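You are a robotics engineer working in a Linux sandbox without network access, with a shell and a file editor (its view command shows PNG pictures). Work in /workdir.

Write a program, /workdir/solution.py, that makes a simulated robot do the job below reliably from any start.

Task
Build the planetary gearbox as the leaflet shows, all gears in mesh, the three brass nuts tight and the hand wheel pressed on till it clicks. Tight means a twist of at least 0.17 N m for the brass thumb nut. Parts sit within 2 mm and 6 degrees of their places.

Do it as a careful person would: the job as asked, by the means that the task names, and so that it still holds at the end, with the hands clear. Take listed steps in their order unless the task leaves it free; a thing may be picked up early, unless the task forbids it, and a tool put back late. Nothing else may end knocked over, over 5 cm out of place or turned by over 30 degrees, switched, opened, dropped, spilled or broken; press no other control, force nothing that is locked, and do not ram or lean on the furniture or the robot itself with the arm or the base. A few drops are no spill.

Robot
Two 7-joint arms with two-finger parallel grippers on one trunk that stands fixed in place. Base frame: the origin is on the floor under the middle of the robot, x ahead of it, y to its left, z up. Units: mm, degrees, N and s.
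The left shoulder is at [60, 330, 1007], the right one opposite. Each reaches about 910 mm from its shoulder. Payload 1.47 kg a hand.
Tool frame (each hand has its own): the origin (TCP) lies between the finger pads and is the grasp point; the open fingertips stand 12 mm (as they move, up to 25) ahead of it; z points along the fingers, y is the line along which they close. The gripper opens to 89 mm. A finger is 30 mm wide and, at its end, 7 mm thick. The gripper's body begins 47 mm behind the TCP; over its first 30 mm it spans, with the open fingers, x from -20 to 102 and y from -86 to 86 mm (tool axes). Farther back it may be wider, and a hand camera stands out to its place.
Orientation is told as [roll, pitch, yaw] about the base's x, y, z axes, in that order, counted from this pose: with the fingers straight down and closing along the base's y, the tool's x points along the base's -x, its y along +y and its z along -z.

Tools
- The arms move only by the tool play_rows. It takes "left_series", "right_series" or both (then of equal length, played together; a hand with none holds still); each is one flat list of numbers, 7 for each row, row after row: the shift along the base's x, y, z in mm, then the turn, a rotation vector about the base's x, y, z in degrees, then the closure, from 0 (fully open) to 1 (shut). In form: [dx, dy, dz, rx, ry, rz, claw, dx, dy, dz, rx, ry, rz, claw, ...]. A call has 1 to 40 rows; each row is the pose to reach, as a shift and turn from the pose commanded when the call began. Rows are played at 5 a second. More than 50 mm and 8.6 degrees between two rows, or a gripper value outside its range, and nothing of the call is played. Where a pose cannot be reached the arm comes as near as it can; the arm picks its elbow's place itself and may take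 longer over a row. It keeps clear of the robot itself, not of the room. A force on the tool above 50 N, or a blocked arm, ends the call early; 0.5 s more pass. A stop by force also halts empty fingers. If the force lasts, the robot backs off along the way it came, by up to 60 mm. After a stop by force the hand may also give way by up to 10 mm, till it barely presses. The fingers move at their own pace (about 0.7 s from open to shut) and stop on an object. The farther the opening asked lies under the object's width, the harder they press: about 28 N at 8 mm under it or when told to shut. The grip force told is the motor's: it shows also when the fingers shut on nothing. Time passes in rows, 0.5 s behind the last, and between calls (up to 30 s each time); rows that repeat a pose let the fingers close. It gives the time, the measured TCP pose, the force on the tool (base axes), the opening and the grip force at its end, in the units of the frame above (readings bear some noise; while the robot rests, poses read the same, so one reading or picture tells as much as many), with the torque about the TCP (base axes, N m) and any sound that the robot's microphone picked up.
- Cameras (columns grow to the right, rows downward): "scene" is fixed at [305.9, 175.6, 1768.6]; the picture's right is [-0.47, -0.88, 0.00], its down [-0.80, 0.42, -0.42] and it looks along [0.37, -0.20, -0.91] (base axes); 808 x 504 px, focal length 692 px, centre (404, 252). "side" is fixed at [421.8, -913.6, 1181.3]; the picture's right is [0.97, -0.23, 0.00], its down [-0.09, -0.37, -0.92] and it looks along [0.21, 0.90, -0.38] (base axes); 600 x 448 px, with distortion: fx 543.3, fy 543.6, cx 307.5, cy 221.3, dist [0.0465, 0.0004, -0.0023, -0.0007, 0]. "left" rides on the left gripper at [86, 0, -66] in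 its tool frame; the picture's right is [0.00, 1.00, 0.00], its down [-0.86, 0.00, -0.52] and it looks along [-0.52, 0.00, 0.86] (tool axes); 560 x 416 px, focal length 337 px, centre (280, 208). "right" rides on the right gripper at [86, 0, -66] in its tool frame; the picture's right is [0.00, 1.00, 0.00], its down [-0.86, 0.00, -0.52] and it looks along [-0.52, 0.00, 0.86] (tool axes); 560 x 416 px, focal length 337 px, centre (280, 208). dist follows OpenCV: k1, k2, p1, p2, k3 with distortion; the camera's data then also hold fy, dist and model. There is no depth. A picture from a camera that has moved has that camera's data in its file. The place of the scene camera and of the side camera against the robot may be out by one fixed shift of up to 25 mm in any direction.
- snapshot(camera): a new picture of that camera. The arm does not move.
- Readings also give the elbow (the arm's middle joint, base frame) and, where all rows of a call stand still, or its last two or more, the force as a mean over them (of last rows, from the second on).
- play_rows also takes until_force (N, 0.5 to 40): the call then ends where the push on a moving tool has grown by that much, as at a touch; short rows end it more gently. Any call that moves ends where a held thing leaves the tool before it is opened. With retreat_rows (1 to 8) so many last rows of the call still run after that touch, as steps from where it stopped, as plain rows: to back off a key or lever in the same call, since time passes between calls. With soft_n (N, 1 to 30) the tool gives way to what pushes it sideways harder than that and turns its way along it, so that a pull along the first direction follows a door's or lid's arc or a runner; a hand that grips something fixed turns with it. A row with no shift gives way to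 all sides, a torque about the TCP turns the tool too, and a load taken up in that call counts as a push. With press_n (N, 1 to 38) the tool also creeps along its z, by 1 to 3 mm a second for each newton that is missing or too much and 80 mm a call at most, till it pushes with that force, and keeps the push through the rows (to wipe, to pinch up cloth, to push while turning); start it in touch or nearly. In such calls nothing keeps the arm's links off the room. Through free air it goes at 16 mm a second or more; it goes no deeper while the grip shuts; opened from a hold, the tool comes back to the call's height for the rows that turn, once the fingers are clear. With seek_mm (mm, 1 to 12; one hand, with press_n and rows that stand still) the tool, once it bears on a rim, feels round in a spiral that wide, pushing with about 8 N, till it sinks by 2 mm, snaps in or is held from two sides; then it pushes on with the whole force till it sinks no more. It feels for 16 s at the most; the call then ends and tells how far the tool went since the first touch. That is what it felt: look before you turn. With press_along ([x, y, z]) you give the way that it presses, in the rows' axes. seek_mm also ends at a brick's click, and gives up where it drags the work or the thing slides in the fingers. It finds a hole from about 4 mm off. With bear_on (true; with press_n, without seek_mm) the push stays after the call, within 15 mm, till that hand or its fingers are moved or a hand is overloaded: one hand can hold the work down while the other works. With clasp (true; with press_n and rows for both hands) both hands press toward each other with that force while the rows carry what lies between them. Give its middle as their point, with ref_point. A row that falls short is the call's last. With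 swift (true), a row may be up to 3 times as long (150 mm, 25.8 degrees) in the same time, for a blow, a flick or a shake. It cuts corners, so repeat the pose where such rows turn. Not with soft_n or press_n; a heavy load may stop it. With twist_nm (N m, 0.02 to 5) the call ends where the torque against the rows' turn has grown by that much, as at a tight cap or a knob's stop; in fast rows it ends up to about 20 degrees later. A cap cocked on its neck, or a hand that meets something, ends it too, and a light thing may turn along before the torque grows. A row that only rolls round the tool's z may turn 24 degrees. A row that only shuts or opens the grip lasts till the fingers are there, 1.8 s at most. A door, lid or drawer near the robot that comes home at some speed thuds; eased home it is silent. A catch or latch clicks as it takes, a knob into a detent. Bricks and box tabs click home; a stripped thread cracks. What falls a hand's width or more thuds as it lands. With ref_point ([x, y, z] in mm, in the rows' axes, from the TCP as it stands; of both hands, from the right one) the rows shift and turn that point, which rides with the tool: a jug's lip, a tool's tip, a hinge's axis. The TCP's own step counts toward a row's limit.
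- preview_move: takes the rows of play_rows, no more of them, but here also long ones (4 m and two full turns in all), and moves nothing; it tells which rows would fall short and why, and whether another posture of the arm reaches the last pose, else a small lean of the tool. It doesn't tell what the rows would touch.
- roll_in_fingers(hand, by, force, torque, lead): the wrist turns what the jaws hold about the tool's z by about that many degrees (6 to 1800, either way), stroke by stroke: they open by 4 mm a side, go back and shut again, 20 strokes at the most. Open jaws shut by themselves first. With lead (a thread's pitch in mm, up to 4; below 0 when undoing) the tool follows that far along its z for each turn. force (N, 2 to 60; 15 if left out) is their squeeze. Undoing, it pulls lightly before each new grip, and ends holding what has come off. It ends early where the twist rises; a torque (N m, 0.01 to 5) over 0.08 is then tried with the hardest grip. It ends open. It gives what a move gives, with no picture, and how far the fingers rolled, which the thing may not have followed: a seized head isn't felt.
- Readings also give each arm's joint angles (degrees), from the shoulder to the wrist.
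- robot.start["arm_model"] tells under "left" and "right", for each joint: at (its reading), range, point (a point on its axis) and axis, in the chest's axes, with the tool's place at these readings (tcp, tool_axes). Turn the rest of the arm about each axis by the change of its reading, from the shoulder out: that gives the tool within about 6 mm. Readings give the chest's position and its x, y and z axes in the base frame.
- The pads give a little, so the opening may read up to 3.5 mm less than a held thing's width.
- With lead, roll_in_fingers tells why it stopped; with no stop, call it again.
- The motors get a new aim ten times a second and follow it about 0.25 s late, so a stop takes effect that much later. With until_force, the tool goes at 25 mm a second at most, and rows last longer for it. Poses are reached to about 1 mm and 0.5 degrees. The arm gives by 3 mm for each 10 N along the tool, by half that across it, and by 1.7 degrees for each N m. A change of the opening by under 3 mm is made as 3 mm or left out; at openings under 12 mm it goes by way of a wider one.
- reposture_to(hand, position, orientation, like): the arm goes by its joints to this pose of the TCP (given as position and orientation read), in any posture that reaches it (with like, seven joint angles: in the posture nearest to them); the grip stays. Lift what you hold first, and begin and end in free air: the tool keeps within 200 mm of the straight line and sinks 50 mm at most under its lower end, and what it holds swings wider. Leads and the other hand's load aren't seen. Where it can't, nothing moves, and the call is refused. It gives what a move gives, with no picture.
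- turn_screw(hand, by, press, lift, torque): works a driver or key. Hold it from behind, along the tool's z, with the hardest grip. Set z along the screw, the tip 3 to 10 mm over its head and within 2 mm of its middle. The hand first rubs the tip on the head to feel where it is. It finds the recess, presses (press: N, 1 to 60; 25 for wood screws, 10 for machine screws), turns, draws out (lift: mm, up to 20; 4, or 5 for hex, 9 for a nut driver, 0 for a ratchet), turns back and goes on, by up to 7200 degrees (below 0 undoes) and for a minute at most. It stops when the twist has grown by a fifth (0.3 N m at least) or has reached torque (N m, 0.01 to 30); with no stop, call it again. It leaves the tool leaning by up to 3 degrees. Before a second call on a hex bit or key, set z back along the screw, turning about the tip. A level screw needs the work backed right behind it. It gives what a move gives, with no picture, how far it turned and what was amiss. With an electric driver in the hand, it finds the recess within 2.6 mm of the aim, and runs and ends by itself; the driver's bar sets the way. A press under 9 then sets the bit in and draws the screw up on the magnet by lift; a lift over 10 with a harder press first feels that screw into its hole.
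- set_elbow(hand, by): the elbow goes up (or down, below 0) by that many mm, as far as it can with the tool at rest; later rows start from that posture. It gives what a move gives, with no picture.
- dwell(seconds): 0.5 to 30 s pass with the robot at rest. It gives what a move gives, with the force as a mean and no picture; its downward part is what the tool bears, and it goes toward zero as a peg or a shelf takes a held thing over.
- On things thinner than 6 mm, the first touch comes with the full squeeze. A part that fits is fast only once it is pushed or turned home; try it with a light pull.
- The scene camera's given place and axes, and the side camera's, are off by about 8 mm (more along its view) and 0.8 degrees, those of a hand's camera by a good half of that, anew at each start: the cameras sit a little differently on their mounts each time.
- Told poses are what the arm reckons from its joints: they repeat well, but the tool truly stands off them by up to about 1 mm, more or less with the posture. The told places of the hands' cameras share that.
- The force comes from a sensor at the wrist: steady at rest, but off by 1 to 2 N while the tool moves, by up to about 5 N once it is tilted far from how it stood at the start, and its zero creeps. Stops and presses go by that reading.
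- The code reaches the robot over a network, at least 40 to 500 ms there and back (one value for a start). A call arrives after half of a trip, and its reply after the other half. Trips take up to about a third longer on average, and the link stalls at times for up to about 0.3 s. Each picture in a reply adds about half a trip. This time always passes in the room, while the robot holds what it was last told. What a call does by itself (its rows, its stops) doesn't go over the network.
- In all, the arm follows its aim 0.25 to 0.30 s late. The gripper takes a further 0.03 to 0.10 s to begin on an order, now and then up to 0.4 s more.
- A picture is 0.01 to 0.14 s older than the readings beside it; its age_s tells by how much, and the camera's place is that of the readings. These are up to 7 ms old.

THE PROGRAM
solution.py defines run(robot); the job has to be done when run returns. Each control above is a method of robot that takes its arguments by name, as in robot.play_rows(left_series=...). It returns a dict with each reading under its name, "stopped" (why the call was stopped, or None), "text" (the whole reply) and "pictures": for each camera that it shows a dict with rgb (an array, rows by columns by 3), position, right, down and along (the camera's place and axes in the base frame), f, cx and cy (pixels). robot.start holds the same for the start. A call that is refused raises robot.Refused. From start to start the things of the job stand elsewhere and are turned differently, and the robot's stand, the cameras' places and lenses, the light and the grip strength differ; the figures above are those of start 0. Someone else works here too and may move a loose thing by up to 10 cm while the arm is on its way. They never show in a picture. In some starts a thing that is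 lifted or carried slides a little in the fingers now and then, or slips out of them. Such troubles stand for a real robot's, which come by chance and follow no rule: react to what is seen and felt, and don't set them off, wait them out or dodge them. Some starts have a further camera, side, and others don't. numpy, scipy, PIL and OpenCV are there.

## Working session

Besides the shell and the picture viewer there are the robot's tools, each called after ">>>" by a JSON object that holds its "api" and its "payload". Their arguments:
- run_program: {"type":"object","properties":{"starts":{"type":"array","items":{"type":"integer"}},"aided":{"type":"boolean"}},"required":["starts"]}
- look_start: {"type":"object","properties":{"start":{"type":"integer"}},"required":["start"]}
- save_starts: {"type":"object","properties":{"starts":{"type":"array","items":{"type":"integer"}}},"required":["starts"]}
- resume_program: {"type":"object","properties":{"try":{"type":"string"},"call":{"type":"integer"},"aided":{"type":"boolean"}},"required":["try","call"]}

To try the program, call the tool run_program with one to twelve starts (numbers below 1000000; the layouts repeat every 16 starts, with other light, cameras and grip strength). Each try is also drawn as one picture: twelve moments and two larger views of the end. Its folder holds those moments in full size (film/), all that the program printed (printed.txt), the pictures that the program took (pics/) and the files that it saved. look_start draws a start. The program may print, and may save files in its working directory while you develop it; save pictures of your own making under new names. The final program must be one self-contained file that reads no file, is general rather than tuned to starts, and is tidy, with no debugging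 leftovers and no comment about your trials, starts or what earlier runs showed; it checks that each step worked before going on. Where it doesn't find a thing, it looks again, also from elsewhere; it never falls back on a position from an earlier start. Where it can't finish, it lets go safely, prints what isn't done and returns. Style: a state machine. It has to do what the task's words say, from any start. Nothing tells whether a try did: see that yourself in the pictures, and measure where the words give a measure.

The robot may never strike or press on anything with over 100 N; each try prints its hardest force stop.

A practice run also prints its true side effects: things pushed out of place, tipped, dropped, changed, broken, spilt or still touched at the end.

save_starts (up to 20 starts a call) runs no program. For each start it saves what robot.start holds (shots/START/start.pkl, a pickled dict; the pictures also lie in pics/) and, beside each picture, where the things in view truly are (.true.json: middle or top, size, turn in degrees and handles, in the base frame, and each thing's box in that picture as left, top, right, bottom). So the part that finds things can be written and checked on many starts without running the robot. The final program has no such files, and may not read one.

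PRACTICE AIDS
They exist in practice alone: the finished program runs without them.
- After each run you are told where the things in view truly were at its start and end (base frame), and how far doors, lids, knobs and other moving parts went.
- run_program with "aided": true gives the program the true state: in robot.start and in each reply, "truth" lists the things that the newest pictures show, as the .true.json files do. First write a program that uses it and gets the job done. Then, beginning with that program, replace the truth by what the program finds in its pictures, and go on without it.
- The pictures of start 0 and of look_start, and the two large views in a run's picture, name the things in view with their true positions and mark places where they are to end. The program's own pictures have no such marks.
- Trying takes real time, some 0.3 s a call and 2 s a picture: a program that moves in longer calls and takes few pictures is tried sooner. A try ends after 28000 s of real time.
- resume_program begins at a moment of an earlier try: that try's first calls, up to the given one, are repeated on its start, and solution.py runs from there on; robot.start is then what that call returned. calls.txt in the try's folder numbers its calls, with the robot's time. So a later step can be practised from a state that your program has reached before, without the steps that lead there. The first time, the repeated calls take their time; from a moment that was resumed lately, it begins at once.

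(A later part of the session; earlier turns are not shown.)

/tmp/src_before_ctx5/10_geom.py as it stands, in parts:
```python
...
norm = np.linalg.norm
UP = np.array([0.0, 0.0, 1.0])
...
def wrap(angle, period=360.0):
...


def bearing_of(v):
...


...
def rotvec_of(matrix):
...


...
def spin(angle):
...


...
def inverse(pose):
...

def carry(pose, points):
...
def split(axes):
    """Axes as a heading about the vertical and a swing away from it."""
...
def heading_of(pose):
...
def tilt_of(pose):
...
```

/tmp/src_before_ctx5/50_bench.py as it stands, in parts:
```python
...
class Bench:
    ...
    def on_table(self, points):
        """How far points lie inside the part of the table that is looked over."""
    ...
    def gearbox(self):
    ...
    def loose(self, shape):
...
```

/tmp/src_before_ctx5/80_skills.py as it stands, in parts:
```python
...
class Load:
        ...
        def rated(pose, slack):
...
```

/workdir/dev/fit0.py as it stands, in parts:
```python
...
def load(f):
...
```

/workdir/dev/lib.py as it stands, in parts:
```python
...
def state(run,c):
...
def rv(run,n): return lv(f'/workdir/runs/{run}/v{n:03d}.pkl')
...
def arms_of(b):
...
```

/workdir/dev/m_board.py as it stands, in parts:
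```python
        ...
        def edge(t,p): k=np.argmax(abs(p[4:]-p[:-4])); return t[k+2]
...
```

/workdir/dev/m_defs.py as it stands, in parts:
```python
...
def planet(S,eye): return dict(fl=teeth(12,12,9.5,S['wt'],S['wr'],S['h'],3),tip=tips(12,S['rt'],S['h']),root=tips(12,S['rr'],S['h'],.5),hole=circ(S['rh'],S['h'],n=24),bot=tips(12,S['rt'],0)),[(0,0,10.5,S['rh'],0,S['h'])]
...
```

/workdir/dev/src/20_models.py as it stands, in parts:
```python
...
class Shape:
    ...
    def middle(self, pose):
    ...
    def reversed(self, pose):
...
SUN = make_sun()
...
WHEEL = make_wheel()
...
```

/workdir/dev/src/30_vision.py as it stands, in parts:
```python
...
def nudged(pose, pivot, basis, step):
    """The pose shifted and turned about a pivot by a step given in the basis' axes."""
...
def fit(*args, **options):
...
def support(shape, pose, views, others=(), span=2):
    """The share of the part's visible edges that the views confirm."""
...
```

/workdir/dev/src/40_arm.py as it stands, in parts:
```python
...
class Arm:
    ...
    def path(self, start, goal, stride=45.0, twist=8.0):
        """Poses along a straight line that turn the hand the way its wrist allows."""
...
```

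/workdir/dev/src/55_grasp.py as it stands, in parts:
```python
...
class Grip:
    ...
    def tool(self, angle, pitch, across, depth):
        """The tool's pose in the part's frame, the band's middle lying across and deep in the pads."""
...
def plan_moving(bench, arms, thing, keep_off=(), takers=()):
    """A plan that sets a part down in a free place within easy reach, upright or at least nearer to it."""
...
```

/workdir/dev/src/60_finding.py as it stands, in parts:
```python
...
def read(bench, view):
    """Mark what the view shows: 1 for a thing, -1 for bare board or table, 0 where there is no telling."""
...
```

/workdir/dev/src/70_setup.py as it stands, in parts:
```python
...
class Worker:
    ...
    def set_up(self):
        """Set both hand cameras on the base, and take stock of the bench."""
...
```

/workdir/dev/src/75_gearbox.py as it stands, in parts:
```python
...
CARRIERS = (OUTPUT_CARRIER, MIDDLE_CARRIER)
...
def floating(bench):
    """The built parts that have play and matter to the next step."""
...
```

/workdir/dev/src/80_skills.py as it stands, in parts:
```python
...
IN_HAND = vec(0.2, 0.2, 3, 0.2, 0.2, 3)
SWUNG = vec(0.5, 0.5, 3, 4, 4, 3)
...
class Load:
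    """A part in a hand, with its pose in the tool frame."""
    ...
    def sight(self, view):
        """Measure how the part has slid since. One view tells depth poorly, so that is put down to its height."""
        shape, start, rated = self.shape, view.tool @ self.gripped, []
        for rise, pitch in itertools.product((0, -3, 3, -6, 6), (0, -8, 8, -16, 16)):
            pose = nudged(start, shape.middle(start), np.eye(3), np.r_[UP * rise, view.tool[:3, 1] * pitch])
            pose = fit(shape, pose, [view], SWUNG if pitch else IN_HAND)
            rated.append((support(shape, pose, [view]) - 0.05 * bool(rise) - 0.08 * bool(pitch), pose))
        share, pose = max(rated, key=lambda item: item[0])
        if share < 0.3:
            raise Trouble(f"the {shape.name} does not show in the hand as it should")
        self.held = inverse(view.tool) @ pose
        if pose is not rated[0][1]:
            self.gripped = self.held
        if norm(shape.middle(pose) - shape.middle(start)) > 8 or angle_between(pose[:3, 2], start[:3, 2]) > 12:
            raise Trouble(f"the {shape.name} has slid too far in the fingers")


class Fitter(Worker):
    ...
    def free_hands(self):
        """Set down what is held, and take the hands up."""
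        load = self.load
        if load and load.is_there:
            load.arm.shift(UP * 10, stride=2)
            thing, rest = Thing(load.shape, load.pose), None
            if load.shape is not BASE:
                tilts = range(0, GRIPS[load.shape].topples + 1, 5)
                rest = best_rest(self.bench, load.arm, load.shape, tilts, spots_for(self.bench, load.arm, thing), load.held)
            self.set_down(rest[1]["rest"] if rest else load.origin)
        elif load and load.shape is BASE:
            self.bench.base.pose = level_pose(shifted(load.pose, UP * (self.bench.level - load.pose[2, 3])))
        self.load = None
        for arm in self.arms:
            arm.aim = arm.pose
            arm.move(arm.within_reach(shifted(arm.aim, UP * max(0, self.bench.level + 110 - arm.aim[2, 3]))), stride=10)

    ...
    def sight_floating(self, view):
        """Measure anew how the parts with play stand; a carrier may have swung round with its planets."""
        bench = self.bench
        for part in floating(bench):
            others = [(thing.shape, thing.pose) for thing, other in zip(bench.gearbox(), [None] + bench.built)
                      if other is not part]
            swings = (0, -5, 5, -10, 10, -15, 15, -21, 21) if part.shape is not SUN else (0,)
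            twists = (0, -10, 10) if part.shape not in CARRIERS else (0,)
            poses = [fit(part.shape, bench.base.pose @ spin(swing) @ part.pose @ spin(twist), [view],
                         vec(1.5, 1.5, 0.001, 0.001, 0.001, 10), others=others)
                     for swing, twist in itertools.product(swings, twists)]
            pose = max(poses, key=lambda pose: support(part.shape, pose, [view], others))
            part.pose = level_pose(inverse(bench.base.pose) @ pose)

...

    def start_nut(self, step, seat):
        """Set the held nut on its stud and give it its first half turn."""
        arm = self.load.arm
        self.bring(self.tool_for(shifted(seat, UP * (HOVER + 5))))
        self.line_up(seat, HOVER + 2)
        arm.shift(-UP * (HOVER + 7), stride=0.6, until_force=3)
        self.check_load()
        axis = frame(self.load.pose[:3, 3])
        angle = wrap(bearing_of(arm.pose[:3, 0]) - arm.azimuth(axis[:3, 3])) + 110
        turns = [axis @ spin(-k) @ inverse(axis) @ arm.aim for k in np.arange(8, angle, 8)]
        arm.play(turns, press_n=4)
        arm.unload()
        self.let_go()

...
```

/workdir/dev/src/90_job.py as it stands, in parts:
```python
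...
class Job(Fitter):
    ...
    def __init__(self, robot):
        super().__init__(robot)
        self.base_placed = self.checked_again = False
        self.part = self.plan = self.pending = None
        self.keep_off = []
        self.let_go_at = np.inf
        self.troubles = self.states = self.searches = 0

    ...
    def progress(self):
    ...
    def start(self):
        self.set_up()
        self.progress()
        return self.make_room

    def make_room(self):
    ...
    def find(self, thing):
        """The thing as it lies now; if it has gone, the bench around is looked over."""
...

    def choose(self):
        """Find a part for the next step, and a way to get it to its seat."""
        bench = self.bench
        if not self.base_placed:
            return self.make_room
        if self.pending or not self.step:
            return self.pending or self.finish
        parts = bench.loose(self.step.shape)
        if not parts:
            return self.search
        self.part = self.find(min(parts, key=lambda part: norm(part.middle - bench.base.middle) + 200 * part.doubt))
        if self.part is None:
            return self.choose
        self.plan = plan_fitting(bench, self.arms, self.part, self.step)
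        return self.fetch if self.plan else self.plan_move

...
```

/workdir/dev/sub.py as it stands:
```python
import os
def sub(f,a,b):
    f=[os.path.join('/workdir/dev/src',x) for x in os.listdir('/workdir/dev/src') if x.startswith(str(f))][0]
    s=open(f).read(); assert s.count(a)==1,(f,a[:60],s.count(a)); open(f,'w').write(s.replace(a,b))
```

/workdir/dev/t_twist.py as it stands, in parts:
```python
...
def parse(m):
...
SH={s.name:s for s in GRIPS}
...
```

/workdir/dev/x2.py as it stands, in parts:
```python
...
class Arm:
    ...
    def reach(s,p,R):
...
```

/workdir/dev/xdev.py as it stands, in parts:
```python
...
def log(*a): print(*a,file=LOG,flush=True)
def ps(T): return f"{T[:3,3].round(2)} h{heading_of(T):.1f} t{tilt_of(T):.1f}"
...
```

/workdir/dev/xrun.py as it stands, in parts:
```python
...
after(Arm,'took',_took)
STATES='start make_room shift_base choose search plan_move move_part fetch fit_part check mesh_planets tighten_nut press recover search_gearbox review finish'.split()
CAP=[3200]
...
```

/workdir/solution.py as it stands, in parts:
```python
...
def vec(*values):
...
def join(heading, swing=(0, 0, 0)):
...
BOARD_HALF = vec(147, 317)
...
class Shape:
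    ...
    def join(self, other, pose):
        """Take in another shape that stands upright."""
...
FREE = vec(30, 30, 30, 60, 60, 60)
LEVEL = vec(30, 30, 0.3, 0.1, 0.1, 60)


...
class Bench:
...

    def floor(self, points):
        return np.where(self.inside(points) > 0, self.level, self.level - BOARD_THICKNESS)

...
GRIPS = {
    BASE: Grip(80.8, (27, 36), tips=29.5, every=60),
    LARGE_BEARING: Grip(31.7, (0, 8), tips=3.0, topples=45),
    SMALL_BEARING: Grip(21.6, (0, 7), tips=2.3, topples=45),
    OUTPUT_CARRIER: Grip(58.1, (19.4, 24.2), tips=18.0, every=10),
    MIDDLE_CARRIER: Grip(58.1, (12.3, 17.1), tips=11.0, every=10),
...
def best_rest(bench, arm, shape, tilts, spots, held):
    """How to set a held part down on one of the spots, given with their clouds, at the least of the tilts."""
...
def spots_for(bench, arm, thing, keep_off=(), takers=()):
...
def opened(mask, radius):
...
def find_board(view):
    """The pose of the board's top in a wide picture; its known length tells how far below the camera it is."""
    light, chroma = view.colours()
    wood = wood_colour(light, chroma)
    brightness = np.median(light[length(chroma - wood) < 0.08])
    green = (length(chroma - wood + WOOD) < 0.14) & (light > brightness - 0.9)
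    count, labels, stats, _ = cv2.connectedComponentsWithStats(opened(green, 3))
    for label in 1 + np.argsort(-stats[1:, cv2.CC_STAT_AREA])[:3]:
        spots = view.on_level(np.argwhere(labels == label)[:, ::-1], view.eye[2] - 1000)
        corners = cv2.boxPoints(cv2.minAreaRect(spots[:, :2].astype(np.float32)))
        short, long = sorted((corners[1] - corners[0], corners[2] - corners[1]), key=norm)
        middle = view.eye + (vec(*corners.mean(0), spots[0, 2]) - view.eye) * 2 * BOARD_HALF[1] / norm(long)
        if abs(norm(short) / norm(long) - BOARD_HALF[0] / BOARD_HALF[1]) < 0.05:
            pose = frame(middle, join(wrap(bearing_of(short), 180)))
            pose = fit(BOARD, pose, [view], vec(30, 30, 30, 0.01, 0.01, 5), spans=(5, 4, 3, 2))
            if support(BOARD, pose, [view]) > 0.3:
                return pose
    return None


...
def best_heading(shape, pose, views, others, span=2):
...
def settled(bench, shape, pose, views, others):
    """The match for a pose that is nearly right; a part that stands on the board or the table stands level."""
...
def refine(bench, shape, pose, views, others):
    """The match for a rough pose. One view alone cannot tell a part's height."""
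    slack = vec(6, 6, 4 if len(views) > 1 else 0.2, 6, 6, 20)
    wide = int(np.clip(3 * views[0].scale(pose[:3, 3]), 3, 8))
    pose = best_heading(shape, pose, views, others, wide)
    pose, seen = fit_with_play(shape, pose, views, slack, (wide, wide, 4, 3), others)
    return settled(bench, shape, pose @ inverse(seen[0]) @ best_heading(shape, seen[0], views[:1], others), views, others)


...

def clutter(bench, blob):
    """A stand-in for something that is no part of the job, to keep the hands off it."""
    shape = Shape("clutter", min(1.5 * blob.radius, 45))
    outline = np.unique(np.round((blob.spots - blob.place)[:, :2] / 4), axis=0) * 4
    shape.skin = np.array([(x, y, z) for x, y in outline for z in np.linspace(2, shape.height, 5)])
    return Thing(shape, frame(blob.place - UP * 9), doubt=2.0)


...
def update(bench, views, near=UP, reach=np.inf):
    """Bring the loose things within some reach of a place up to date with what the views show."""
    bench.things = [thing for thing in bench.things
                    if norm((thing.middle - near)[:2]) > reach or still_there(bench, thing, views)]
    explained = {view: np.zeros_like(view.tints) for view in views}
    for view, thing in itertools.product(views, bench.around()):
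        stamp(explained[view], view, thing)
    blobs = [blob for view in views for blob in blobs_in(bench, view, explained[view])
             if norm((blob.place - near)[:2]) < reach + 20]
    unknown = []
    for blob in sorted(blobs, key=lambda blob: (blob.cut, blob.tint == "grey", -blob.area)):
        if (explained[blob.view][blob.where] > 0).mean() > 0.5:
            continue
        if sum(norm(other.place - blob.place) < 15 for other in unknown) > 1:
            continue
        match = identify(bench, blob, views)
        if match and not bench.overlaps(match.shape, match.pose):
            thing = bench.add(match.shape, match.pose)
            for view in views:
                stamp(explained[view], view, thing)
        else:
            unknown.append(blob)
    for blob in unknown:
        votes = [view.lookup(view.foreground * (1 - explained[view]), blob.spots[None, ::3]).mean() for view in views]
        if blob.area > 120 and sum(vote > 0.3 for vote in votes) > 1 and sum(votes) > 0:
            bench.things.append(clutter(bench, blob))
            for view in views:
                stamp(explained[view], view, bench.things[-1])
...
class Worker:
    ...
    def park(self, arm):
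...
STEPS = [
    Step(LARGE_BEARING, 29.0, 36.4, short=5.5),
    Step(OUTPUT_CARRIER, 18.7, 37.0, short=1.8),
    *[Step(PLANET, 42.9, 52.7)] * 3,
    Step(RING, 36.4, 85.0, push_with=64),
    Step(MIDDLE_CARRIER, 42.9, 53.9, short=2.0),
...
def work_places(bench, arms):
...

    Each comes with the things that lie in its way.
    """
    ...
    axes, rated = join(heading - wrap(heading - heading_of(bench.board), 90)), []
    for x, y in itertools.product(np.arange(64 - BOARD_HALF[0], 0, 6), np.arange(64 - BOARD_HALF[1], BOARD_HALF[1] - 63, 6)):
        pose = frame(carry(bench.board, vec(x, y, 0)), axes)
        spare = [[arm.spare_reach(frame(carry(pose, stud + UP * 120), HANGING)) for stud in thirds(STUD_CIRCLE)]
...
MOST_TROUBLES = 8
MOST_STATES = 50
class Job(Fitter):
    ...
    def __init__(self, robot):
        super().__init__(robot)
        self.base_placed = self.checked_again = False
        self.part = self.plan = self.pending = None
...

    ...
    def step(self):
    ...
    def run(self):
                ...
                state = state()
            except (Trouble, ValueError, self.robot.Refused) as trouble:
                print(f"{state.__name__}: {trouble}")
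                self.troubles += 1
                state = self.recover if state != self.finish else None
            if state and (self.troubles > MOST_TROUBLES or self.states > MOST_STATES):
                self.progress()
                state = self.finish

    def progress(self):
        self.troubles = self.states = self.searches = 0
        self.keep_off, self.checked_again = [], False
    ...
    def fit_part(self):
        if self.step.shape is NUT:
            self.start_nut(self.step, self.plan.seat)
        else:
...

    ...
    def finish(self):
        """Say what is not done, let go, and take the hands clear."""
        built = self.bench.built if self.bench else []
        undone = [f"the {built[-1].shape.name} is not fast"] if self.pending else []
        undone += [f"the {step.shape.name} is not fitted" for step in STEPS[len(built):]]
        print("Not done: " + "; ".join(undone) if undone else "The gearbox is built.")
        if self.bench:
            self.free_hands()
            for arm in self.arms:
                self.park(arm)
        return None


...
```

```bash
cd /workdir/dev; python3 - <<'E'
from sub import sub
sub(80,'''        for rise, pitch in itertools.product((0, -3, 3, -6, 6), (0, -8, 8, -16, 16)):
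            pose = nudged(start, shape.middle(start), np.eye(3), np.r_[UP * rise, view.tool[:3, 1] * pitch])
            pose = fit(shape, pose, [view], SWUNG if pitch else IN_HAND)
            rated.append((support(shape, pose, [view]) - 0.05 * bool(rise) - 0.08 * bool(pitch), pose))
''','''        twists = (0, -5, 5, -10, 10) if shape.period else (0,)
        for twist, rise, pitch in itertools.product(twists, (0, -3, 3, -6, 6), (0, -8, 8, -16, 16)):
            slide = np.r_[UP * rise, view.tool[:3, 1] * pitch]
            pose = nudged(start @ spin(twist), shape.middle(start), np.eye(3), slide)
            pose = fit(shape, pose, [view], SWUNG if pitch else IN_HAND)
            oddness = 0.03 * bool(twist) + 0.05 * bool(rise) + 0.08 * bool(pitch)
            rated.append((support(shape, pose, [view]) - oddness, pose))
''')
sub(80,'''        """Measure anew how the parts with play stand; a carrier may have swung round with its planets."""
        bench = self.bench
        for part in floating(bench):
            others = [(thing.shape, thing.pose) for thing, other in zip(bench.gearbox(), [None] + bench.built)
                      if other is not part]
            swings = (0, -5, 5, -10, 10, -15, 15, -21, 21) if part.shape is not SUN else (0,)
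''','''        """Measure anew how the parts with play stand. A carrier may have swung round; planets on it show how far."""
        bench, parts = self.bench, floating(self.bench)
        for part in reversed(parts):
            others = [(thing.shape, thing.pose) for thing, other in zip(bench.gearbox(), [None] + bench.built)
                      if other is not part]
            swings = (0, -5, 5, -10, 10, -15, 15, -21, 21) if part.shape is not SUN else (0,)
            if part.shape in CARRIERS and parts[1:]:
                swings = [wrap(bearing_of(planet.pose[:3, 3]) - heading_of(part.pose), 120) for planet in parts[1:]]
''')
E
cat > t_sight2.py <<'E'
exec(open('/workdir/dev/t_twist.py').read().split("t0=time")[0])
class A: pose=np.eye(4)
for run in sys.argv[1:]:
    out=[]
    for l in open(f'/workdir/runs/{run}/log.txt'):
        m=re.match(r'\s+grip (.*?) (left|right) g',l)
        if m: out.append([SH[m.group(1)],None,[]])
        m=re.match(r'\s+held0 v(\d+) \[([-\d\. ]+)\] p([-\d.]+) r([-\d.]+) h([-\d.]+)',l)
        if m: out[-1][1]=parse(m.groups()[1:]); out[-1].append(int(m.group(1)))
        m=re.match(r'\s+held v(\d+) \[([-\d\. ]+)\] p([-\d.]+) r([-\d.]+) h([-\d.]+)',l)
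        if m: out[-1][2].append((int(m.group(1)),parse(m.groups()[1:])))
        if 'does not show in the hand' in l: out[-1][2].append((out[-1][3]+1,out[-1][1]))
    for sh,held,vs,*_ in out:
        if not sh.period or not vs: continue
        L=Load(A,sh,held)
        for n,old in vs:
            v=rv(run,n); L.sight(v); d=inverse(old)@L.held
            if norm(d[:3,3])>0.7 or norm(rotvec_of(d[:3,:3]))>1.5: print(run,sh.name,n,d[:3,3].round(1),rotvec_of(d[:3,:3]).round(1),'%.2f -> %.2f'%(support(sh,v.tool@old,[v]),support(sh,v.tool@L.held,[v])))
E
cd ..; (python3 dev/t_sight2.py 022_start{33,34,37,38,39,40} > /tmp/o1 &  python3 dev/t_sight2.py 022_start{41,42,43,46,47} 021_start36 > /tmp/o2; wait); cat /tmp/o1 /tmp/o2
```

```text
022_start33 ring 88 [-0.  0.  0.] [0.  0.  1.6] 0.36 -> 0.57
022_start33 ring 89 [ 0.  0. -0.] [0.  0.  1.6] 0.36 -> 0.56
022_start33 input sun 145 [-0.   0.1 -0. ] [ 0.1 -0.  -1.8] 0.59 -> 0.65
022_start37 output carrier 40 [-0.  0. -0.] [0.  0.1 1.7] 0.60 -> 0.71
022_start37 output carrier 41 [-0.  0. -0.] [-0.   0.   1.7] 0.59 -> 0.72
022_start38 ring 104 [-0.  0.  0.] [-0.   0.   1.6] 0.37 -> 0.55
022_start38 ring 105 [-0.  0.  0.] [0.  0.  1.6] 0.38 -> 0.56
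022_start38 ring 106 [-0.  0.  0.] [0.  0.  1.6] 0.37 -> 0.56
022_start38 cover 168 [-0.1 -0.1 -0.1] [-0.1 -0.  -5.8] 0.44 -> 0.57
022_start38 cover 169 [-0.3 -0.1 -0.3] [-0.1  0.1 -5.7] 0.45 -> 0.63
022_start38 cover 170 [-0.3 -0.1 -0.3] [-0.1  0.1 -5.7] 0.47 -> 0.61
022_start39 output carrier 48 [-0.1 -0.  -0.1] [ 0.1 -0.1  1.9] 0.59 -> 0.65
022_start39 ring 148 [ 0.6 -0.2 -0.8] [-0.1  0.1 -4.9] 0.24 -> 0.54
022_start39 cover 182 [-0. -0. -0.] [ 0.   0.  -1.9] 0.49 -> 0.61
022_start39 cover 183 [-0. -0.  0.] [-0.1  0.  -1.9] 0.49 -> 0.60
022_start40 output carrier 48 [ 0.1  0.2 -0.5] [ 0.  -0.  -1.7] 0.58 -> 0.62
022_start40 output carrier 49 [ 0.2  0.3 -0.5] [ 0.   0.  -2.8] 0.61 -> 0.68
022_start40 output carrier 50 [ 0.2  0.3 -0.6] [ 0.2 -0.  -2.5] 0.59 -> 0.69
022_start40 input sun 162 [-0.1  0.1  0.1] [0.1 0.1 3.3] 0.57 -> 0.66
022_start41 output carrier 43 [-0. -0.  0.] [ 0.   0.1 -5.8] 0.60 -> 0.66
022_start41 output carrier 44 [ 0.1 -0.   0.2] [ 0.1 -0.  -5.9] 0.58 -> 0.68
022_start41 output carrier 45 [ 0.1 -0.   0.2] [ 0.1 -0.  -6. ] 0.54 -> 0.68
022_start41 planet 53 [ 0.2 -0.2 -0. ] [-0.9 -1.8  0.3] 0.61 -> 0.68
022_start41 ring 130 [ 0. -0. -0.] [-0.1  0.  -1.6] 0.39 -> 0.52
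022_start42 input sun 160 [-0.   0.1  0. ] [ 0.  -0.  -5.4] 0.57 -> 0.60
022_start42 input sun 161 [ 0.  0. -0.] [ 0.  -0.  -3.9] 0.57 -> 0.57
022_start43 output carrier 43 [-0.1  0.  -0.2] [0.  0.  1.6] 0.64 -> 0.67
022_start43 output carrier 44 [-0.1  0.1 -0.2] [ 0.1 -0.1  1.9] 0.62 -> 0.68
```

```bash
cd /workdir/dev; python3 - <<'E'
from sub import sub
sub(50,'''    def floor(self, points):''','''    def may_fall(self, thing):
        """Whether a part leans or stands on its rim with its foot close to the table's edge."""
        points = carry(thing.pose, thing.shape.skin)
        return 20 < tilt_of(thing.pose) < 160 and self.on_table(points[points[:, 2].argmin()]) < 12

    def floor(self, points):''')
sub(90,'''        self.keep_off = []
        self.let_go_at''','''        self.keep_off, self.at_risk = [], []
        self.let_go_at''')
sub(90,'''        self.set_up()
        self.progress()
''','''        self.set_up()
        self.at_risk = [thing for thing in self.bench.things if self.bench.may_fall(thing)]
        self.progress()
''')
sub(90,'''    def choose(self):
        """Find a part for the next step, and a way to get it to its seat."""
        bench = self.bench
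        if not self.base_placed:
            return self.make_room
''','''    def secure(self):
        """Move a part that may creep off the table's edge to a safe place."""
        thing = self.at_risk.pop()
        self.part = thing in self.bench.things and self.find(thing)
        self.plan = self.part and plan_moving(self.bench, self.arms, self.part)
        return self.move_part if self.plan else self.choose

    def choose(self):
        """Find a part for the next step, and a way to get it to its seat."""
        bench = self.bench
        if not self.base_placed:
            return self.make_room
        if self.at_risk:
            return self.secure
''')
E
sed -i "s/^STATES='start make_room shift_base choose/STATES='start make_room shift_base secure choose/" xrun.py
cd ..; dev/py <<'E'
run='022_start46'
b=state(run,72); A=arms_of(b)
print([t.shape.name for t in b.things if b.may_fall(t)])
w=b.loose(WHEEL)[0]; p=plan_moving(b,A,w); print(p.arm.side,p.cost,ps(p.tool),ps(p.rest), ps(p.rest@inverse(p.tool)@w.pose))
held=inverse(p.tool)@w.pose; print(held[:3,3], held[:3,2])
import glob
for run in sorted(glob.glob('/workdir/runs/02[12]_start*')+glob.glob('/workdir/runs/019_*')):
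    r=os.path.basename(run); c=sorted(glob.glob(run+'/c0*.pkl'))[0]; b=state(r,int(c[-8:-4])); print(r,[t.shape.name for t in b.things if b.may_fall(t)],end='; ')
E
```

```text
['hand wheel']
left 1.2085175372608428 [ 512.37 -228.89  771.72] h-178.3 t132.0 [617.04 205.28 785.79] h12.6 t180.0 [617.04 205.28 753.6 ] h2.4 t0.0
[ 0.    0.   32.19] [ 0.  0. -1.]
019_start0 []; 019_start10 []; 019_start12 []; 019_start13 []; 019_start3 []; 021_start36 []; 022_start33 []; 022_start34 []; 022_start37 []; 022_start38 []; 022_start39 []; 022_start40 []; 022_start41 []; 022_start42 []; 022_start43 []; 022_start46 ['hand wheel']; 022_start47 []; 
```

```bash
cd /workdir; cat dev/src/10_geom.py dev/src/20_models.py; sed -n 1,95p dev/src/30_vision.py
```

```text
import functools
import itertools

import cv2
import numpy as np
from scipy.spatial.transform import Rotation

# ---------------------------------------------------------------- geometry
# Lengths are in mm and angles in degrees. A pose is a 4 x 4 matrix.

norm = np.linalg.norm
UP = np.array([0.0, 0.0, 1.0])
FLAT = np.array([1.0, 1.0, 0.0])
TOOL_AT_REST = np.diag([-1.0, 1.0, -1.0])
HANGING = np.diag([1.0, -1.0, -1.0])


def vec(*values):
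    return np.array(values, float)


def unit(v):
    return v / max(norm(v), 1e-9)


def wrap(angle, period=360.0):
    return (angle + period / 2) % period - period / 2


def bearing_of(v):
    return np.degrees(np.arctan2(v[1], v[0]))


def polar(radius, angle, z=0.0):
    return vec(radius * np.cos(np.radians(angle)), radius * np.sin(np.radians(angle)), z)


def turn(rotvec):
    return cv2.Rodrigues(np.radians(np.asarray(rotvec, float)))[0]


def rotvec_of(matrix):
    return Rotation.from_matrix(matrix).as_rotvec(degrees=True)


def frame(place=(0, 0, 0), axes=None):
    pose = np.eye(4)
    pose[:3, 3] = place
    if axes is not None:
        pose[:3, :3] = axes
    return pose


def spin(angle):
    return frame(axes=turn(UP * angle))


def shifted(pose, shift):
    return frame(pose[:3, 3] + shift, pose[:3, :3])


def inverse(pose):
    return frame(-pose[:3, 3] @ pose[:3, :3], pose[:3, :3].T)


def carry(pose, points):
    return points @ pose[:3, :3].T + pose[:3, 3]


def swing_to(axis):
    """The shortest turn, as a rotation vector, that brings the vertical onto an axis."""
    side = vec(-axis[1], axis[0], 0)
    angle = np.degrees(np.arctan2(norm(side), axis[2]))
    return angle * (unit(side) if norm(side) > 1e-9 else vec(1, 0, 0))


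def split(axes):
    """Axes as a heading about the vertical and a swing away from it."""
    swing = swing_to(axes[:, 2])
    return bearing_of((turn(-swing) @ axes)[:, 0]), swing


def join(heading, swing=(0, 0, 0)):
    return turn(swing) @ turn(UP * heading)


def heading_of(pose):
    return split(pose[:3, :3])[0]


def level_pose(pose):
    return frame(pose[:3, 3], join(heading_of(pose)))


def tilt_of(pose):
    return np.degrees(np.arccos(np.clip(pose[2, 2], -1, 1)))


def tool_axes(heading, swing=(0, 0, 0)):
    """Axes of a hand that points down, its camera toward the heading, then swung."""
    return join(heading, swing) @ HANGING


def angle_between(a, b):
    return np.degrees(np.arccos(np.clip(unit(a) @ unit(b), -1, 1)))
# ---------------------------------------------------------------- shapes of the parts

STUD_CIRCLE = 46.1
PIN_CIRCLE = 21.65
TOOTH_PITCH = 30.0
BOARD_HALF = vec(147, 317)
BOARD_THICKNESS = 14.0
LEAFLET_SIZE = vec(420, 297)
LEAFLET_LEAN = 30.0
SQUARE = np.array([(1.0, 1, 0), (-1, 1, 0), (-1, -1, 0), (1, -1, 0)])


def thirds(radius):
    return [polar(radius, angle) for angle in (0, 120, 240)]


class Shape:
    """A part's edges and solid cylinders. Its origin is the middle of its foot, z is its axis."""

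    def __init__(self, name, height, period=None, reversible=False):
        self.name = name
        self.height = height
        self.period = period
        self.reversible = reversible
        self.points = np.zeros((0, 3))
        self.tangents = np.zeros((0, 3))
        self.walls = []
        self.solids = np.zeros((0, 6))
        self.skin = np.zeros((0, 3))

    def add(self, points, tangents):
        self.points = np.vstack([self.points, points])
        self.tangents = np.vstack([self.tangents, tangents])

    def circle(self, radius, z, at=(0, 0), count=None, phase=0.0):
        count = count or int(np.clip(radius * 3, 10, 80))
        a = (np.arange(count) + phase) * 2 * np.pi / count
        self.add(np.c_[at[0] + radius * np.cos(a), at[1] + radius * np.sin(a), 0 * a + z],
                 np.c_[-np.sin(a), np.cos(a), 0 * a])

    def line(self, start, end, count):
        steps = (np.arange(count)[:, None] + 0.5) / count
        self.add(start + (end - start) * steps, np.tile(unit(end - start), (count, 1)))

    def polygon(self, corners, count):
        for k in range(len(corners)):
            self.line(vec(*corners[k - 1]), vec(*corners[k]), count)

    def flanks(self, teeth, tip, root, z, count):
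        """Both flanks of each tooth; tip and root are (radius, half width)."""
        for k, side in itertools.product(range(teeth), (1, -1)):
            axes = turn(UP * 360 * k / teeth)
            self.line(axes @ vec(tip[0], side * tip[1], z), axes @ vec(root[0], side * root[1], z), count)

    def wall(self, radius, low, high, at=(0, 0)):
        """A round wall, whose outline depends on where it is seen from."""
        count = int(np.clip((high - low) / 2, 3, 14))
        self.walls += [(at[0], at[1], radius, z) for z in np.linspace(low, high, count)]

    def solid(self, radius, low, high, at=(0, 0), hole=0.0, core=None):
        """A cylinder of the part. Only its core hides things, where it has teeth."""
        self.solids = np.vstack([self.solids, [at[0], at[1], core or radius, hole, low, high]])
        count = max(6, int(radius * 2.5))
        rim = np.array([polar(1, a) for a in np.arange(count) * 360 / count])
        rings = [(radius, z) for z in np.linspace(low, high, 2 + int((high - low) / 4))]
        rings += [(r, high) for r in np.arange(radius - 4, hole, -4)]
        self.skin = np.vstack([self.skin] + [rim * r + vec(at[0], at[1], z) for r, z in rings])

    def join(self, other, pose):
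        """Take in another shape that stands upright."""
        self.add(carry(pose, other.points), other.tangents @ pose[:3, :3].T)
        lift = pose[2, 3]
        self.walls += [(*carry(pose, vec(x, y, 0))[:2], radius, z + lift) for x, y, radius, z in other.walls]
        solids = [(*carry(pose, vec(x, y, 0))[:2], radius, hole, low + lift, high + lift)
                  for x, y, radius, hole, low, high in other.solids]
        self.solids = np.vstack([self.solids, solids])

    def edges_from(self, eye):
        """Edge points and their directions as seen from an eye given in the part's frame."""
        if not self.walls:
            return self.points, self.tangents
        x, y, radius, z = np.array(self.walls).T
        toward = np.arctan2(eye[1] - y, eye[0] - x)
        spread = np.arccos(np.minimum(1, radius / np.hypot(eye[0] - x, eye[1] - y)))
        outline = [np.c_[x + radius * np.cos(a), y + radius * np.sin(a), z]
                   for a in (toward + spread, toward - spread)]
        return np.vstack([self.points] + outline), np.vstack([self.tangents, np.tile(UP, (2 * len(x), 1))])

    def hides(self, points, eye, margin=-0.25):
        """Which points, given in the part's frame, the part hides from the eye."""
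        x, y, radius, hole, low, high = self.solids.T[:, :, None]
        sight = eye - points
        rise = np.where(abs(sight[:, 2]) < 1e-6, 1e-6, sight[:, 2])
        ends = np.clip([(low - margin - points[:, 2]) / rise, (high + margin - points[:, 2]) / rise], 0, 1)
        first, last = ends.min(0), ends.max(0)
        dx, dy = points[:, 0] - x, points[:, 1] - y
        nearest = -(dx * sight[:, 0] + dy * sight[:, 1]) / (sight[:, 0] ** 2 + sight[:, 1] ** 2 + 1e-9)
        at_first, at_last, closest = (np.hypot(dx + sight[:, 0] * t, dy + sight[:, 1] * t)
                                      for t in (first, last, np.clip(nearest, first, last)))
        through_hole = (hole > 0) & (np.maximum(at_first, at_last) <= hole - margin)
        return ((last > first) & (closest < radius + margin) & ~through_hole).any(0)

    def radius(self):
        return norm(self.skin[:, :2], axis=1).max()

    def size(self):
        """The radius of the ball round the part's middle that holds it."""
        return norm(self.skin - UP * self.height / 2, axis=1).max()

    def lowest(self, pose):
        return carry(pose, self.skin)[:, 2].min()

    def middle(self, pose):
        return carry(pose, UP * self.height / 2)

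    def reversed(self, pose):
        return pose @ frame(UP * self.height, turn((180, 0, 0)))


def gear_teeth(shape, height, faces):
    for z in faces:
        shape.flanks(12, (12.0, 0.02), (9.5, 1.31), z, 3)
        shape.circle(11.4, z, count=12)
        shape.circle(8.6, z, count=12, phase=0.5)
    shape.solid(12.6, 0, height, hole=3.3 if shape.reversible else 0, core=10.5)


def make_base():
    shape = Shape("base", 85.0, period=360)
    shape.polygon(SQUARE * 59.3 + UP * 10.3, 24)
    shape.circle(40.3, 36.0)
    shape.circle(16.3, 34.7)
    shape.solid(40.4, 27, 36.1, hole=16.9)
    for at in thirds(STUD_CIRCLE):
        shape.wall(2.78, 41, 79, at)
        shape.wall(7.8, 12, 31, at)
        shape.circle(2.0, 85, at)
        shape.solid(2.8, 33, 84.5, at)
        shape.circle(7.8, 35.5, at)
        shape.solid(7.8, 10, 35.5, at)
    plate = [(0, 0, 58.5, 0, 0, 9.5)] + [(x, y, 20, 0, 0, 9.5) for x, y, _ in SQUARE * 38.5]
    shape.solids = np.vstack([shape.solids, plate])
    grid = np.linspace(-60, 60, 31)
    plate = [(x, y, z) for x in grid for y in grid for z in (0, 5, 10)
             if z == 10 or max(abs(x), abs(y)) == 60]
    shape.skin = np.vstack([shape.skin, plate])
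    return shape


def make_board():
    shape = Shape("board", 0.0)
    shape.polygon(SQUARE * (*BOARD_HALF, 0), 60)
    x, y = BOARD_HALF
    rim = [(u, side * y) for u in np.arange(-x, x, 3) for side in (1, -1)]
    rim += [(side * x, v) for v in np.arange(-y, y, 3) for side in (1, -1)]
    shape.skin = np.array([(u, v, z) for u, v in rim for z in (0, -BOARD_THICKNESS / 2)])
    return shape


def make_leaflet():
    """The sheet lies in its own y-z plane, with the origin in the middle of its lower edge."""
    width, height = LEAFLET_SIZE
    shape = Shape("leaflet", height)
    shape.polygon([(0, y * width / 2, (z + 1) * height / 2) for y, z, _ in SQUARE], 40)
    shape.skin = np.array([(0, y, z) for y in np.linspace(-width / 2, width / 2, 60)
                           for z in np.linspace(0, height, 43)])
    return shape


def make_bearing(name, height, radius, seal, hole):
    shape = Shape(name, height, reversible=True)
    for z, rim in ((0, 0.3), (height, height - 0.3)):
        shape.circle(radius, rim)
        for r in (*seal, hole):
            shape.circle(r, z)
    shape.wall(radius, 1, height - 1)
    shape.solid(radius, 0.2, height - 0.2, hole=hole)
    return shape


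def make_carrier(name, height, disc):
    shape = Shape(name, height, period=120)
    for z in disc:
        shape.circle(29.05, z)
    shape.solid(29.05, *disc)
    for at in thirds(PIN_CIRCLE):
        shape.wall(3.0, disc[1] + 1, height - 1.5, at)
        shape.circle(2.1, height, at)
        shape.solid(3.0, disc[1], height - 0.5, at)
    if name == "middle carrier":
        shape.solid(12.6, 0, disc[0], core=10.5)
    else:
        shape.wall(7.4, 1, disc[0] - 1)
        shape.solid(7.4, 0, disc[0])
    return shape


def make_planet():
    shape = Shape("planet", 11.0, period=TOOTH_PITCH, reversible=True)
    gear_teeth(shape, 11.0, (0, 11.0))
    for z in (0, 11.0):
        shape.circle(3.7, z, count=20)
    return shape


def make_sun():
    shape = Shape("input sun", 49.0, period=TOOTH_PITCH)
    gear_teeth(shape, 11.5, (0, 11.5))
    shape.wall(3.9, 14, 46)
    shape.circle(2.9, 49, count=16)
    shape.circle(3.9, 48, count=16)
    shape.solid(3.95, 11.5, 48.5)
    return shape


def add_lugs(shape, height):
    for at in thirds(STUD_CIRCLE):
        for z in (0, height):
            shape.circle(7.85, z, at)
        shape.circle(3.4, height, at, count=14)
        shape.solid(7.85, 0, height, at, hole=3.4)


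def make_ring():
    shape = Shape("ring", 18.0, period=120, reversible=True)
    for z in (0, 18.0):
        shape.circle(40.4, z)
    shape.flanks(36, (31.0, 0.0), (34.0, 1.8), 18.0, 2)
    shape.circle(30.7, 18.0, count=36)
    shape.circle(34.45, 18.0, count=36, phase=0.5)
    shape.solid(40.4, 0, 18.0, hole=31.0)
    add_lugs(shape, 18.0)
    return shape


def make_cover():
    shape = Shape("cover", 15.0, period=120)
    for radius, z in ((40.3, 0), (40.3, 5.8), (15.8, 15), (11.1, 15), (5.8, 9)):
        shape.circle(radius, z)
    shape.solid(40.3, 0, 5.8)
    shape.solid(15.8, 5.8, 15, hole=11.1)
    add_lugs(shape, 5.8)
    return shape


def make_nut():
    shape = Shape("nut", 14.2)
    for radius, z in ((11.15, 14.2), (3.15, 14.2), (11.6, 4.9), (6.0, 0), (3.15, 0)):
        shape.circle(radius, z, count=36 if radius > 7 else 16)
    shape.wall(11.8, 6, 12.7)
    shape.wall(6.0, 0.8, 4.2)
    shape.solid(11.9, 4.9, 14.2, hole=3.15, core=11.15)
    shape.solid(6.0, 0, 4.9, hole=3.15)
    return shape


def make_tube(name, height, radius, hole, chamfer=0.0):
    shape = Shape(name, height, reversible=True)
    for z in (chamfer, height - chamfer):
        shape.circle(radius - chamfer / 4, z, count=32)
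        shape.circle(hole, z, count=20)
    shape.wall(radius, 1, height - 1)
    shape.solid(radius, 0, height, hole=hole)
    return shape


def make_wheel():
    shape = Shape("hand wheel", 19.5, period=TOOTH_PITCH)
    for z in (10.2, 19.5):
        shape.flanks(12, (23.7, 0.3), (21.4, 4.6), z, 3)
    shape.circle(9.5, 0)
    shape.wall(9.5, 1, 9)
    shape.solid(23.7, 10.2, 19.5, core=21.4)
    shape.solid(9.5, 0, 10.2)
    return shape


BOARD = make_board()
LEAFLET = make_leaflet()
BASE = make_base()
LARGE_BEARING = make_bearing("large bearing", 8.0, 15.85, (9.6, 13.8), 7.35)
SMALL_BEARING = make_bearing("small bearing", 7.0, 10.8, (5.55, 9.25), 3.9)
OUTPUT_CARRIER = make_carrier("output carrier", 34.0, (19.4, 24.2))
MIDDLE_CARRIER = make_carrier("middle carrier", 28.0, (12.3, 17.1))
PLANET = make_planet()
SUN = make_sun()
RING = make_ring()
COVER = make_cover()
NUT = make_nut()
SPACER = make_tube("spacer", 10.0, 7.4, 4.05, chamfer=0.5)
STAND = make_tube("stand", 20.0, 15.0, 7.8)
WHEEL = make_wheel()


def fingertip(gap):
    """How far the fingertips stand ahead of the TCP at an opening."""
    return np.interp(gap, (0, 12.8, 26.8, 44.8, 66.8, 78, 89), (25, 25.4, 25.1, 23.4, 19.6, 16.4, 12.2))


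@functools.lru_cache(maxsize=64)
def gripper_boxes(gap):
    """The hand as boxes in the tool frame, each as (low corner, high corner); the camera is last."""
    tip, y = fingertip(gap), gap / 2
    finger = [(15, y, y + 7, tip - 40, tip), (7.5, y + 7, y + 13, tip - 45, tip - 9),
              (13.5, y + 3, y + 19, tip - 53, tip - 39)]
    finger += [(7, y + 3, y + 19 + 10 * k, tip - 60 - 8 * k, tip - 37 - 7.5 * k) for k in (1, 2, 3)]
    boxes = [((-x, min(s * a, s * b), low), (x, max(s * a, s * b), high))
             for x, a, b, low, high in finger for s in (1, -1)]
    boxes += [((-28, -53, -110), (28, 53, -46)), ((-55, -45, -250), (45, 45, -80)),
              ((20, -48, -95), (104, 48, -53))]
    return np.array(boxes, float)
# ---------------------------------------------------------------- pictures and edge fitting


class View:
    """A picture with its camera's place and the hand that took it. Clarity is the share of edges that it can show."""

    def __init__(self, picture, mount=None, tool=None, gap=0.0, clarity=1.0):
        self.rgb = picture["rgb"]
        self.focal = picture["f"]
        self.centre = vec(picture["cx"] - 0.5, picture["cy"] - 0.5)
        self.size = vec(self.rgb.shape[1], self.rgb.shape[0])
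        u, _, vt = np.linalg.svd(np.array([picture["right"], picture["down"], picture["along"]]).T)
        self.told = frame(picture["position"], u @ vt)
        self.tool = tool
        self.gap = gap
        self.clarity = clarity
        self.tone = cv2.GaussianBlur(np.sqrt(self.rgb.astype(np.float32) + 4) * 16, (0, 0), 0.6)
        self.known = self.wooden = self.on_side = self.foreground = self.tints = self.likeness = None
        self.remount(np.eye(4) if mount is None else mount)

    def colours(self):
        """The picture as the logarithms of its green, and of the ratios of red and blue to that."""
        logs = cv2.GaussianBlur(np.log(self.rgb.astype(np.float32) + 6), (0, 0), 0.8)
        return logs[..., 1], logs[..., ::2] - logs[..., 1:2]

    def remount(self, mount):
        pose = self.told @ mount
        self.axes, self.eye = pose[:3, :3], pose[:3, 3]

    def project(self, points):
        local = (points - self.eye) @ self.axes
        return self.focal * local[..., :2] / np.maximum(local[..., 2:], 1.0) + self.centre

    def rays(self, pixels):
        flat = (np.asarray(pixels, float) - self.centre) / self.focal
        return np.concatenate([flat, np.ones_like(flat[..., :1])], -1) @ self.axes.T

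    def on_level(self, pixels, z):
        rays = self.rays(pixels)
        return self.eye + rays * (z - self.eye[2]) / rays[..., 2:]

    def pixels(self, step=1):
        return np.stack(np.meshgrid(*(np.arange((step - 1) / 2, n, step) for n in self.size)), -1)

    def lookup(self, image, points):
        """An image's values where the points show; nought outside it."""
        grid = np.clip(self.project(points), -9, 9999).astype(np.float32)
        return cv2.remap(image, grid[..., 0], grid[..., 1], cv2.INTER_LINEAR)

    def scale(self, place):
        """Pixels to a mm at a place."""
        return self.focal / max((place - self.eye) @ self.axes[:, 2], 20)

    def behind_fingers(self, points, margin=1.0):
        if self.tool is None:
            return np.zeros(len(points), bool)
        to_tool = inverse(self.tool)
        local, eye = carry(to_tool, points), carry(to_tool, self.eye)
        boxes = gripper_boxes(self.gap)[:-1, :, None] + vec(-margin, margin)[:, None, None]
        sight = eye - local
        ends = (boxes - local) / np.where(abs(sight) < 1e-6, 1e-6, sight)
        enter, leave = ends.min(1).max(-1), ends.max(1).min(-1)
        return ((leave > np.maximum(enter, 0)) & (enter < 1)).any(0)

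    def shows(self, points, others=()):
        """Which points lie in the picture, hidden neither by the hand nor by other things."""
        pixels = self.project(points)
        seen = (pixels > 3).all(1) & (pixels < self.size - 4).all(1) & ~self.behind_fingers(points)
        for shape, pose in others:
            to_part = inverse(pose)
            seen &= ~shape.hides(carry(to_part, points), carry(to_part, self.eye), margin=0.3)
        return seen

    def outline(self, shape, pose, others=()):
        """The part's visible edge points, with their pixels and the edges' normals in the picture."""
        eye = carry(inverse(pose), self.eye)
        local, tangents = shape.edges_from(eye)
        points = carry(pose, local)
        seen = ~shape.hides(local, eye) & self.shows(points, others)
        points, tangents = points[seen], tangents[seen] @ pose[:3, :3].T
        pixels = self.project(points)
        along = self.project(points + 0.1 * tangents) - pixels
        normals = along[:, ::-1] * (1, -1) / np.maximum(norm(along, axis=1), 1e-9)[:, None]
        return points, pixels, normals

    def sample(self, pixels):
        grid = pixels.astype(np.float32)
        return cv2.remap(self.tone, grid[..., 0], grid[..., 1], cv2.INTER_CUBIC, borderMode=cv2.BORDER_REPLICATE)

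    def nearest_edges(self, pixels, normals, span):
        """For each pixel the offset of the likeliest edge along its normal, and that edge's weight."""
        steps = np.arange(-span - 1, span + 1.01, 0.5)
        profile = self.sample(pixels[:, None] + normals[:, None] * steps[:, None])
        slope = norm(profile[:, 2:] - profile[:, :-2], axis=2) / 1.73
        before, here, after = slope[:, :-2], slope[:, 1:-1], slope[:, 2:]
```

```bash
cd /workdir; cat dev/src/*.py > /tmp/final.py; awk 'length>120{print FILENAME": "FNR": "length}' dev/src/*.py; python3 -m pyflakes /tmp/final.py 2>&1 | head; python3 - <<'E'
import ast,re,collections
s=open('/tmp/final.py').read(); t=ast.parse(s)
names=[]
for n in ast.walk(t):
    if isinstance(n,(ast.FunctionDef,ast.ClassDef)): names.append(n.name)
for n in t.body:
    if isinstance(n,ast.Assign):
        for x in ast.walk(n):
            if isinstance(x,ast.Name) and isinstance(x.ctx,ast.Store): names.append(x.id)
for n in ast.walk(t):
    if isinstance(n,ast.Attribute) and isinstance(n.ctx,ast.Store): names.append(n.attr)
for n in sorted(set(names)):
    if len(re.findall(r'\b'+n+r'\b',s))<2: print('unused',n)
loads={x.attr for x in ast.walk(t) if isinstance(x,ast.Attribute) and isinstance(x.ctx,ast.Load)}
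print('attrs never read',{x.attr for x in ast.walk(t) if isinstance(x,ast.Attribute) and isinstance(x.ctx,ast.Store)}-loads)
for f in ast.walk(t):
    if isinstance(f,ast.FunctionDef):
        st={x.id for x in ast.walk(f) if isinstance(x,ast.Name) and isinstance(x.ctx,ast.Store)}|{a.arg for a in f.args.args}
        ld={x.id for x in ast.walk(f) if isinstance(x,ast.Name) and isinstance(x.ctx,ast.Load)}
        if st-ld-{'_','self'}: print(f.name,st-ld)
E
sed -n 100,115p dev/src/80_skills.py
```

```text
dev/src/60_finding.py: 282: 122
dev/src/75_gearbox.py: 142: 125
dev/src/80_skills.py: 136: 124
dev/src/80_skills.py: 251: 122
python3.13: No module named pyflakes
unused LEVEL
attrs never read set()
find_board {'count', '_'}
clutter {'bench'}
start_nut {'step'}

    def bring(self, goal):
        load = self.load
        self.travel(load.arm, goal, load=load.box, without=self.bench.base if load.shape is BASE else None)
        self.check_load()

    def let_go(self):
        """Open the fingers and draw them off the part."""
        arm, shape = self.load.arm, self.load.shape
        arm.set_fingers(GRIPS[shape].opening)
        self.load = None
        arm.move(backed_off(arm.aim, APPROACH), stride=8)

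    def set_down(self, rest):
        """Lower the load until it rests on the bench, let go, and note where it lies."""
        bench, arm, shape = self.bench, self.load.arm, self.load.shape
```

```bash
cd /workdir/dev; cat > src/00_head.py <<'E'
"""Build the planetary gearbox of the leaflet with two arms and their hand cameras.

The robot sets its hand cameras on the gearbox's base, takes stock of the bench, and brings the base within easy
reach. Then, for each step of the leaflet, it finds the part, takes it, lines it up by camera, lowers it by touch
and looks whether it sits. Planets are set to mesh before a ring goes over them, the nuts are twisted tight, and
the hand wheel is pressed until it clicks. After a mishap it looks at the bench anew and takes the step up again.

The class Job, at the end of the file, is the state machine.
"""
E
python3 - <<'E'
from sub import sub
sub(30,'LEVEL = vec(30, 30, 0.3, 0.1, 0.1, 60)\n','')
sub(60,'    count, labels, stats, _ = cv2.connectedComponentsWithStats(opened(green, 3))','    _, labels, stats, _ = cv2.connectedComponentsWithStats(opened(green, 3))')
sub(60,'def clutter(bench, blob):','def clutter(blob):')
sub(60,'clutter(bench, blob))','clutter(blob))')
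sub(80,'def start_nut(self, step, seat):','def start_nut(self, seat):')
sub(90,'self.start_nut(self.step, self.plan.seat)','self.start_nut(self.plan.seat)')
sub(60,'''    return settled(bench, shape, pose @ inverse(seen[0]) @ best_heading(shape, seen[0], views[:1], others), views, others)
''','''    pose = pose @ inverse(seen[0]) @ best_heading(shape, seen[0], views[:1], others)
    return settled(bench, shape, pose, views, others)
''')
sub(75,'''    for x, y in itertools.product(np.arange(64 - BOARD_HALF[0], 0, 6), np.arange(64 - BOARD_HALF[1], BOARD_HALF[1] - 63, 6)):
''','''    depth, width = BOARD_HALF - 64
    for x, y in itertools.product(np.arange(-depth, 0, 6), np.arange(-width, width + 1, 6)):
''')
sub(80,'''                tilts = range(0, GRIPS[load.shape].topples + 1, 5)
                rest = best_rest(self.bench, load.arm, load.shape, tilts, spots_for(self.bench, load.arm, thing), load.held)
''','''                tilts, spots = range(0, GRIPS[load.shape].topples + 1, 5), spots_for(self.bench, load.arm, thing)
                rest = best_rest(self.bench, load.arm, load.shape, tilts, spots, load.held)
''')
sub(80,'''        """Measure anew how the parts with play stand. A carrier may have swung round; planets on it show how far."""''','''        """Measure anew how the parts with play stand. A carrier may have swung round; its planets show how far."""''')
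sub(90,'''            except (Trouble, ValueError, self.robot.Refused) as trouble:
                print(f"{state.__name__}: {trouble}")
                self.troubles += 1
                state = self.recover if state != self.finish else None
            if state and (self.troubles > MOST_TROUBLES or self.states > MOST_STATES):
                self.progress()
                state = self.finish

    def progress(self):
''','''            except Exception as trouble:
                print(f"{state.__name__}: {trouble}")
                self.troubles += 1
                state = self.finish if self.ending else self.recover
            if self.troubles > MOST_TROUBLES or self.states > MOST_STATES:
                self.progress()
                state = None if self.ending else self.finish
        self.report()

    def progress(self):
        """A step forward gives the next one its full share of tries."""
''')
sub(90,'self.base_placed = self.checked_again = False','self.base_placed = self.checked_again = self.ending = False')
sub(90,'''        """Say what is not done, let go, and take the hands clear."""
        built = self.bench.built if self.bench else []
        undone = [f"the {built[-1].shape.name} is not fast"] if self.pending else []
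        undone += [f"the {step.shape.name} is not fitted" for step in STEPS[len(built):]]
        print("Not done: " + "; ".join(undone) if undone else "The gearbox is built.")
        if self.bench:
            self.free_hands()
            for arm in self.arms:
                self.park(arm)
        return None
''','''        """Let go of what is held, and take the hands clear."""
        self.ending = True
        if self.bench:
            self.free_hands()
            for arm in self.arms:
                self.park(arm)
        return None

    def report(self):
        built = self.bench.built if self.bench else []
        undone = [f"the {built[-1].shape.name} is not fast"] if self.pending else []
        undone += [f"the {step.shape.name} is not fitted" for step in STEPS[len(built):]]
        print("Not done: " + "; ".join(undone) if undone else "The gearbox is built.")
''')
E
cat > final.sh <<'E'
#!/bin/sh
# final.sh [out] : join the sources into the finished program
python3 - "${1:-/workdir/solution.py}" <<'P'
import glob,sys
parts=[open(f).read().strip('\n') for f in sorted(glob.glob('/workdir/dev/src/*.py'))]
s=parts[0]+'\n\n'+'\n\n\n'.join(parts[1:])+'\n'
compile(s,'s','exec'); open(sys.argv[1],'w').write(s)
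P
E
chmod +x final.sh; ./final.sh /tmp/final.py; awk 'length>120{print FILENAME": "FNR": "length}' src/*.py; sed -n '/def free_hands/,/def sight_gearbox/p' src/80_skills.py; sed -n '/def set_down/,/def free_hands/p' src/80_skills.py; grep -n "except" xrun.py
```

```text
src/80_skills.py: 251: 122
    def free_hands(self):
        """Set down what is held, and take the hands up."""
        load = self.load
        if load and load.is_there:
            load.arm.shift(UP * 10, stride=2)
            thing, rest = Thing(load.shape, load.pose), None
            if load.shape is not BASE:
                tilts, spots = range(0, GRIPS[load.shape].topples + 1, 5), spots_for(self.bench, load.arm, thing)
                rest = best_rest(self.bench, load.arm, load.shape, tilts, spots, load.held)
            self.set_down(rest[1]["rest"] if rest else load.origin)
        elif load and load.shape is BASE:
            self.bench.base.pose = level_pose(shifted(load.pose, UP * (self.bench.level - load.pose[2, 3])))
        self.load = None
        for arm in self.arms:
            arm.aim = arm.pose
            arm.move(arm.within_reach(shifted(arm.aim, UP * max(0, self.bench.level + 110 - arm.aim[2, 3]))), stride=10)

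    def sight_gearbox(self, views, others=()):
    def set_down(self, rest):
        """Lower the load until it rests on the bench, let go, and note where it lies."""
        bench, arm, shape = self.bench, self.load.arm, self.load.shape
        self.bring(shifted(rest, UP * 12))
        arm.move(shifted(rest, -UP * 3), stride=1.5, until_force=3)
        pose = self.load.pose
        if tilt_of(pose) < GRIPS[shape].topples + 6:
            pose = frame(shape.middle(pose), join(heading_of(pose)))
            pose[2, 3] = bench.floor(pose[:3, 3])
        if shape is BASE:
            bench.base.pose = pose
        else:
            bench.add(shape, pose)
        self.let_go()

    def free_hands(self):
71:        except Trouble as e: log('TROUBLE',name,e,[round(a.reading('joint angles')[2]) for a in w.arms]); raise
72:        except (ValueError,w.robot.Refused) as e: log('TROUBLE!',name,traceback.format_exc()); raise
84:    except Exception: log(traceback.format_exc()); print('EXC')
```

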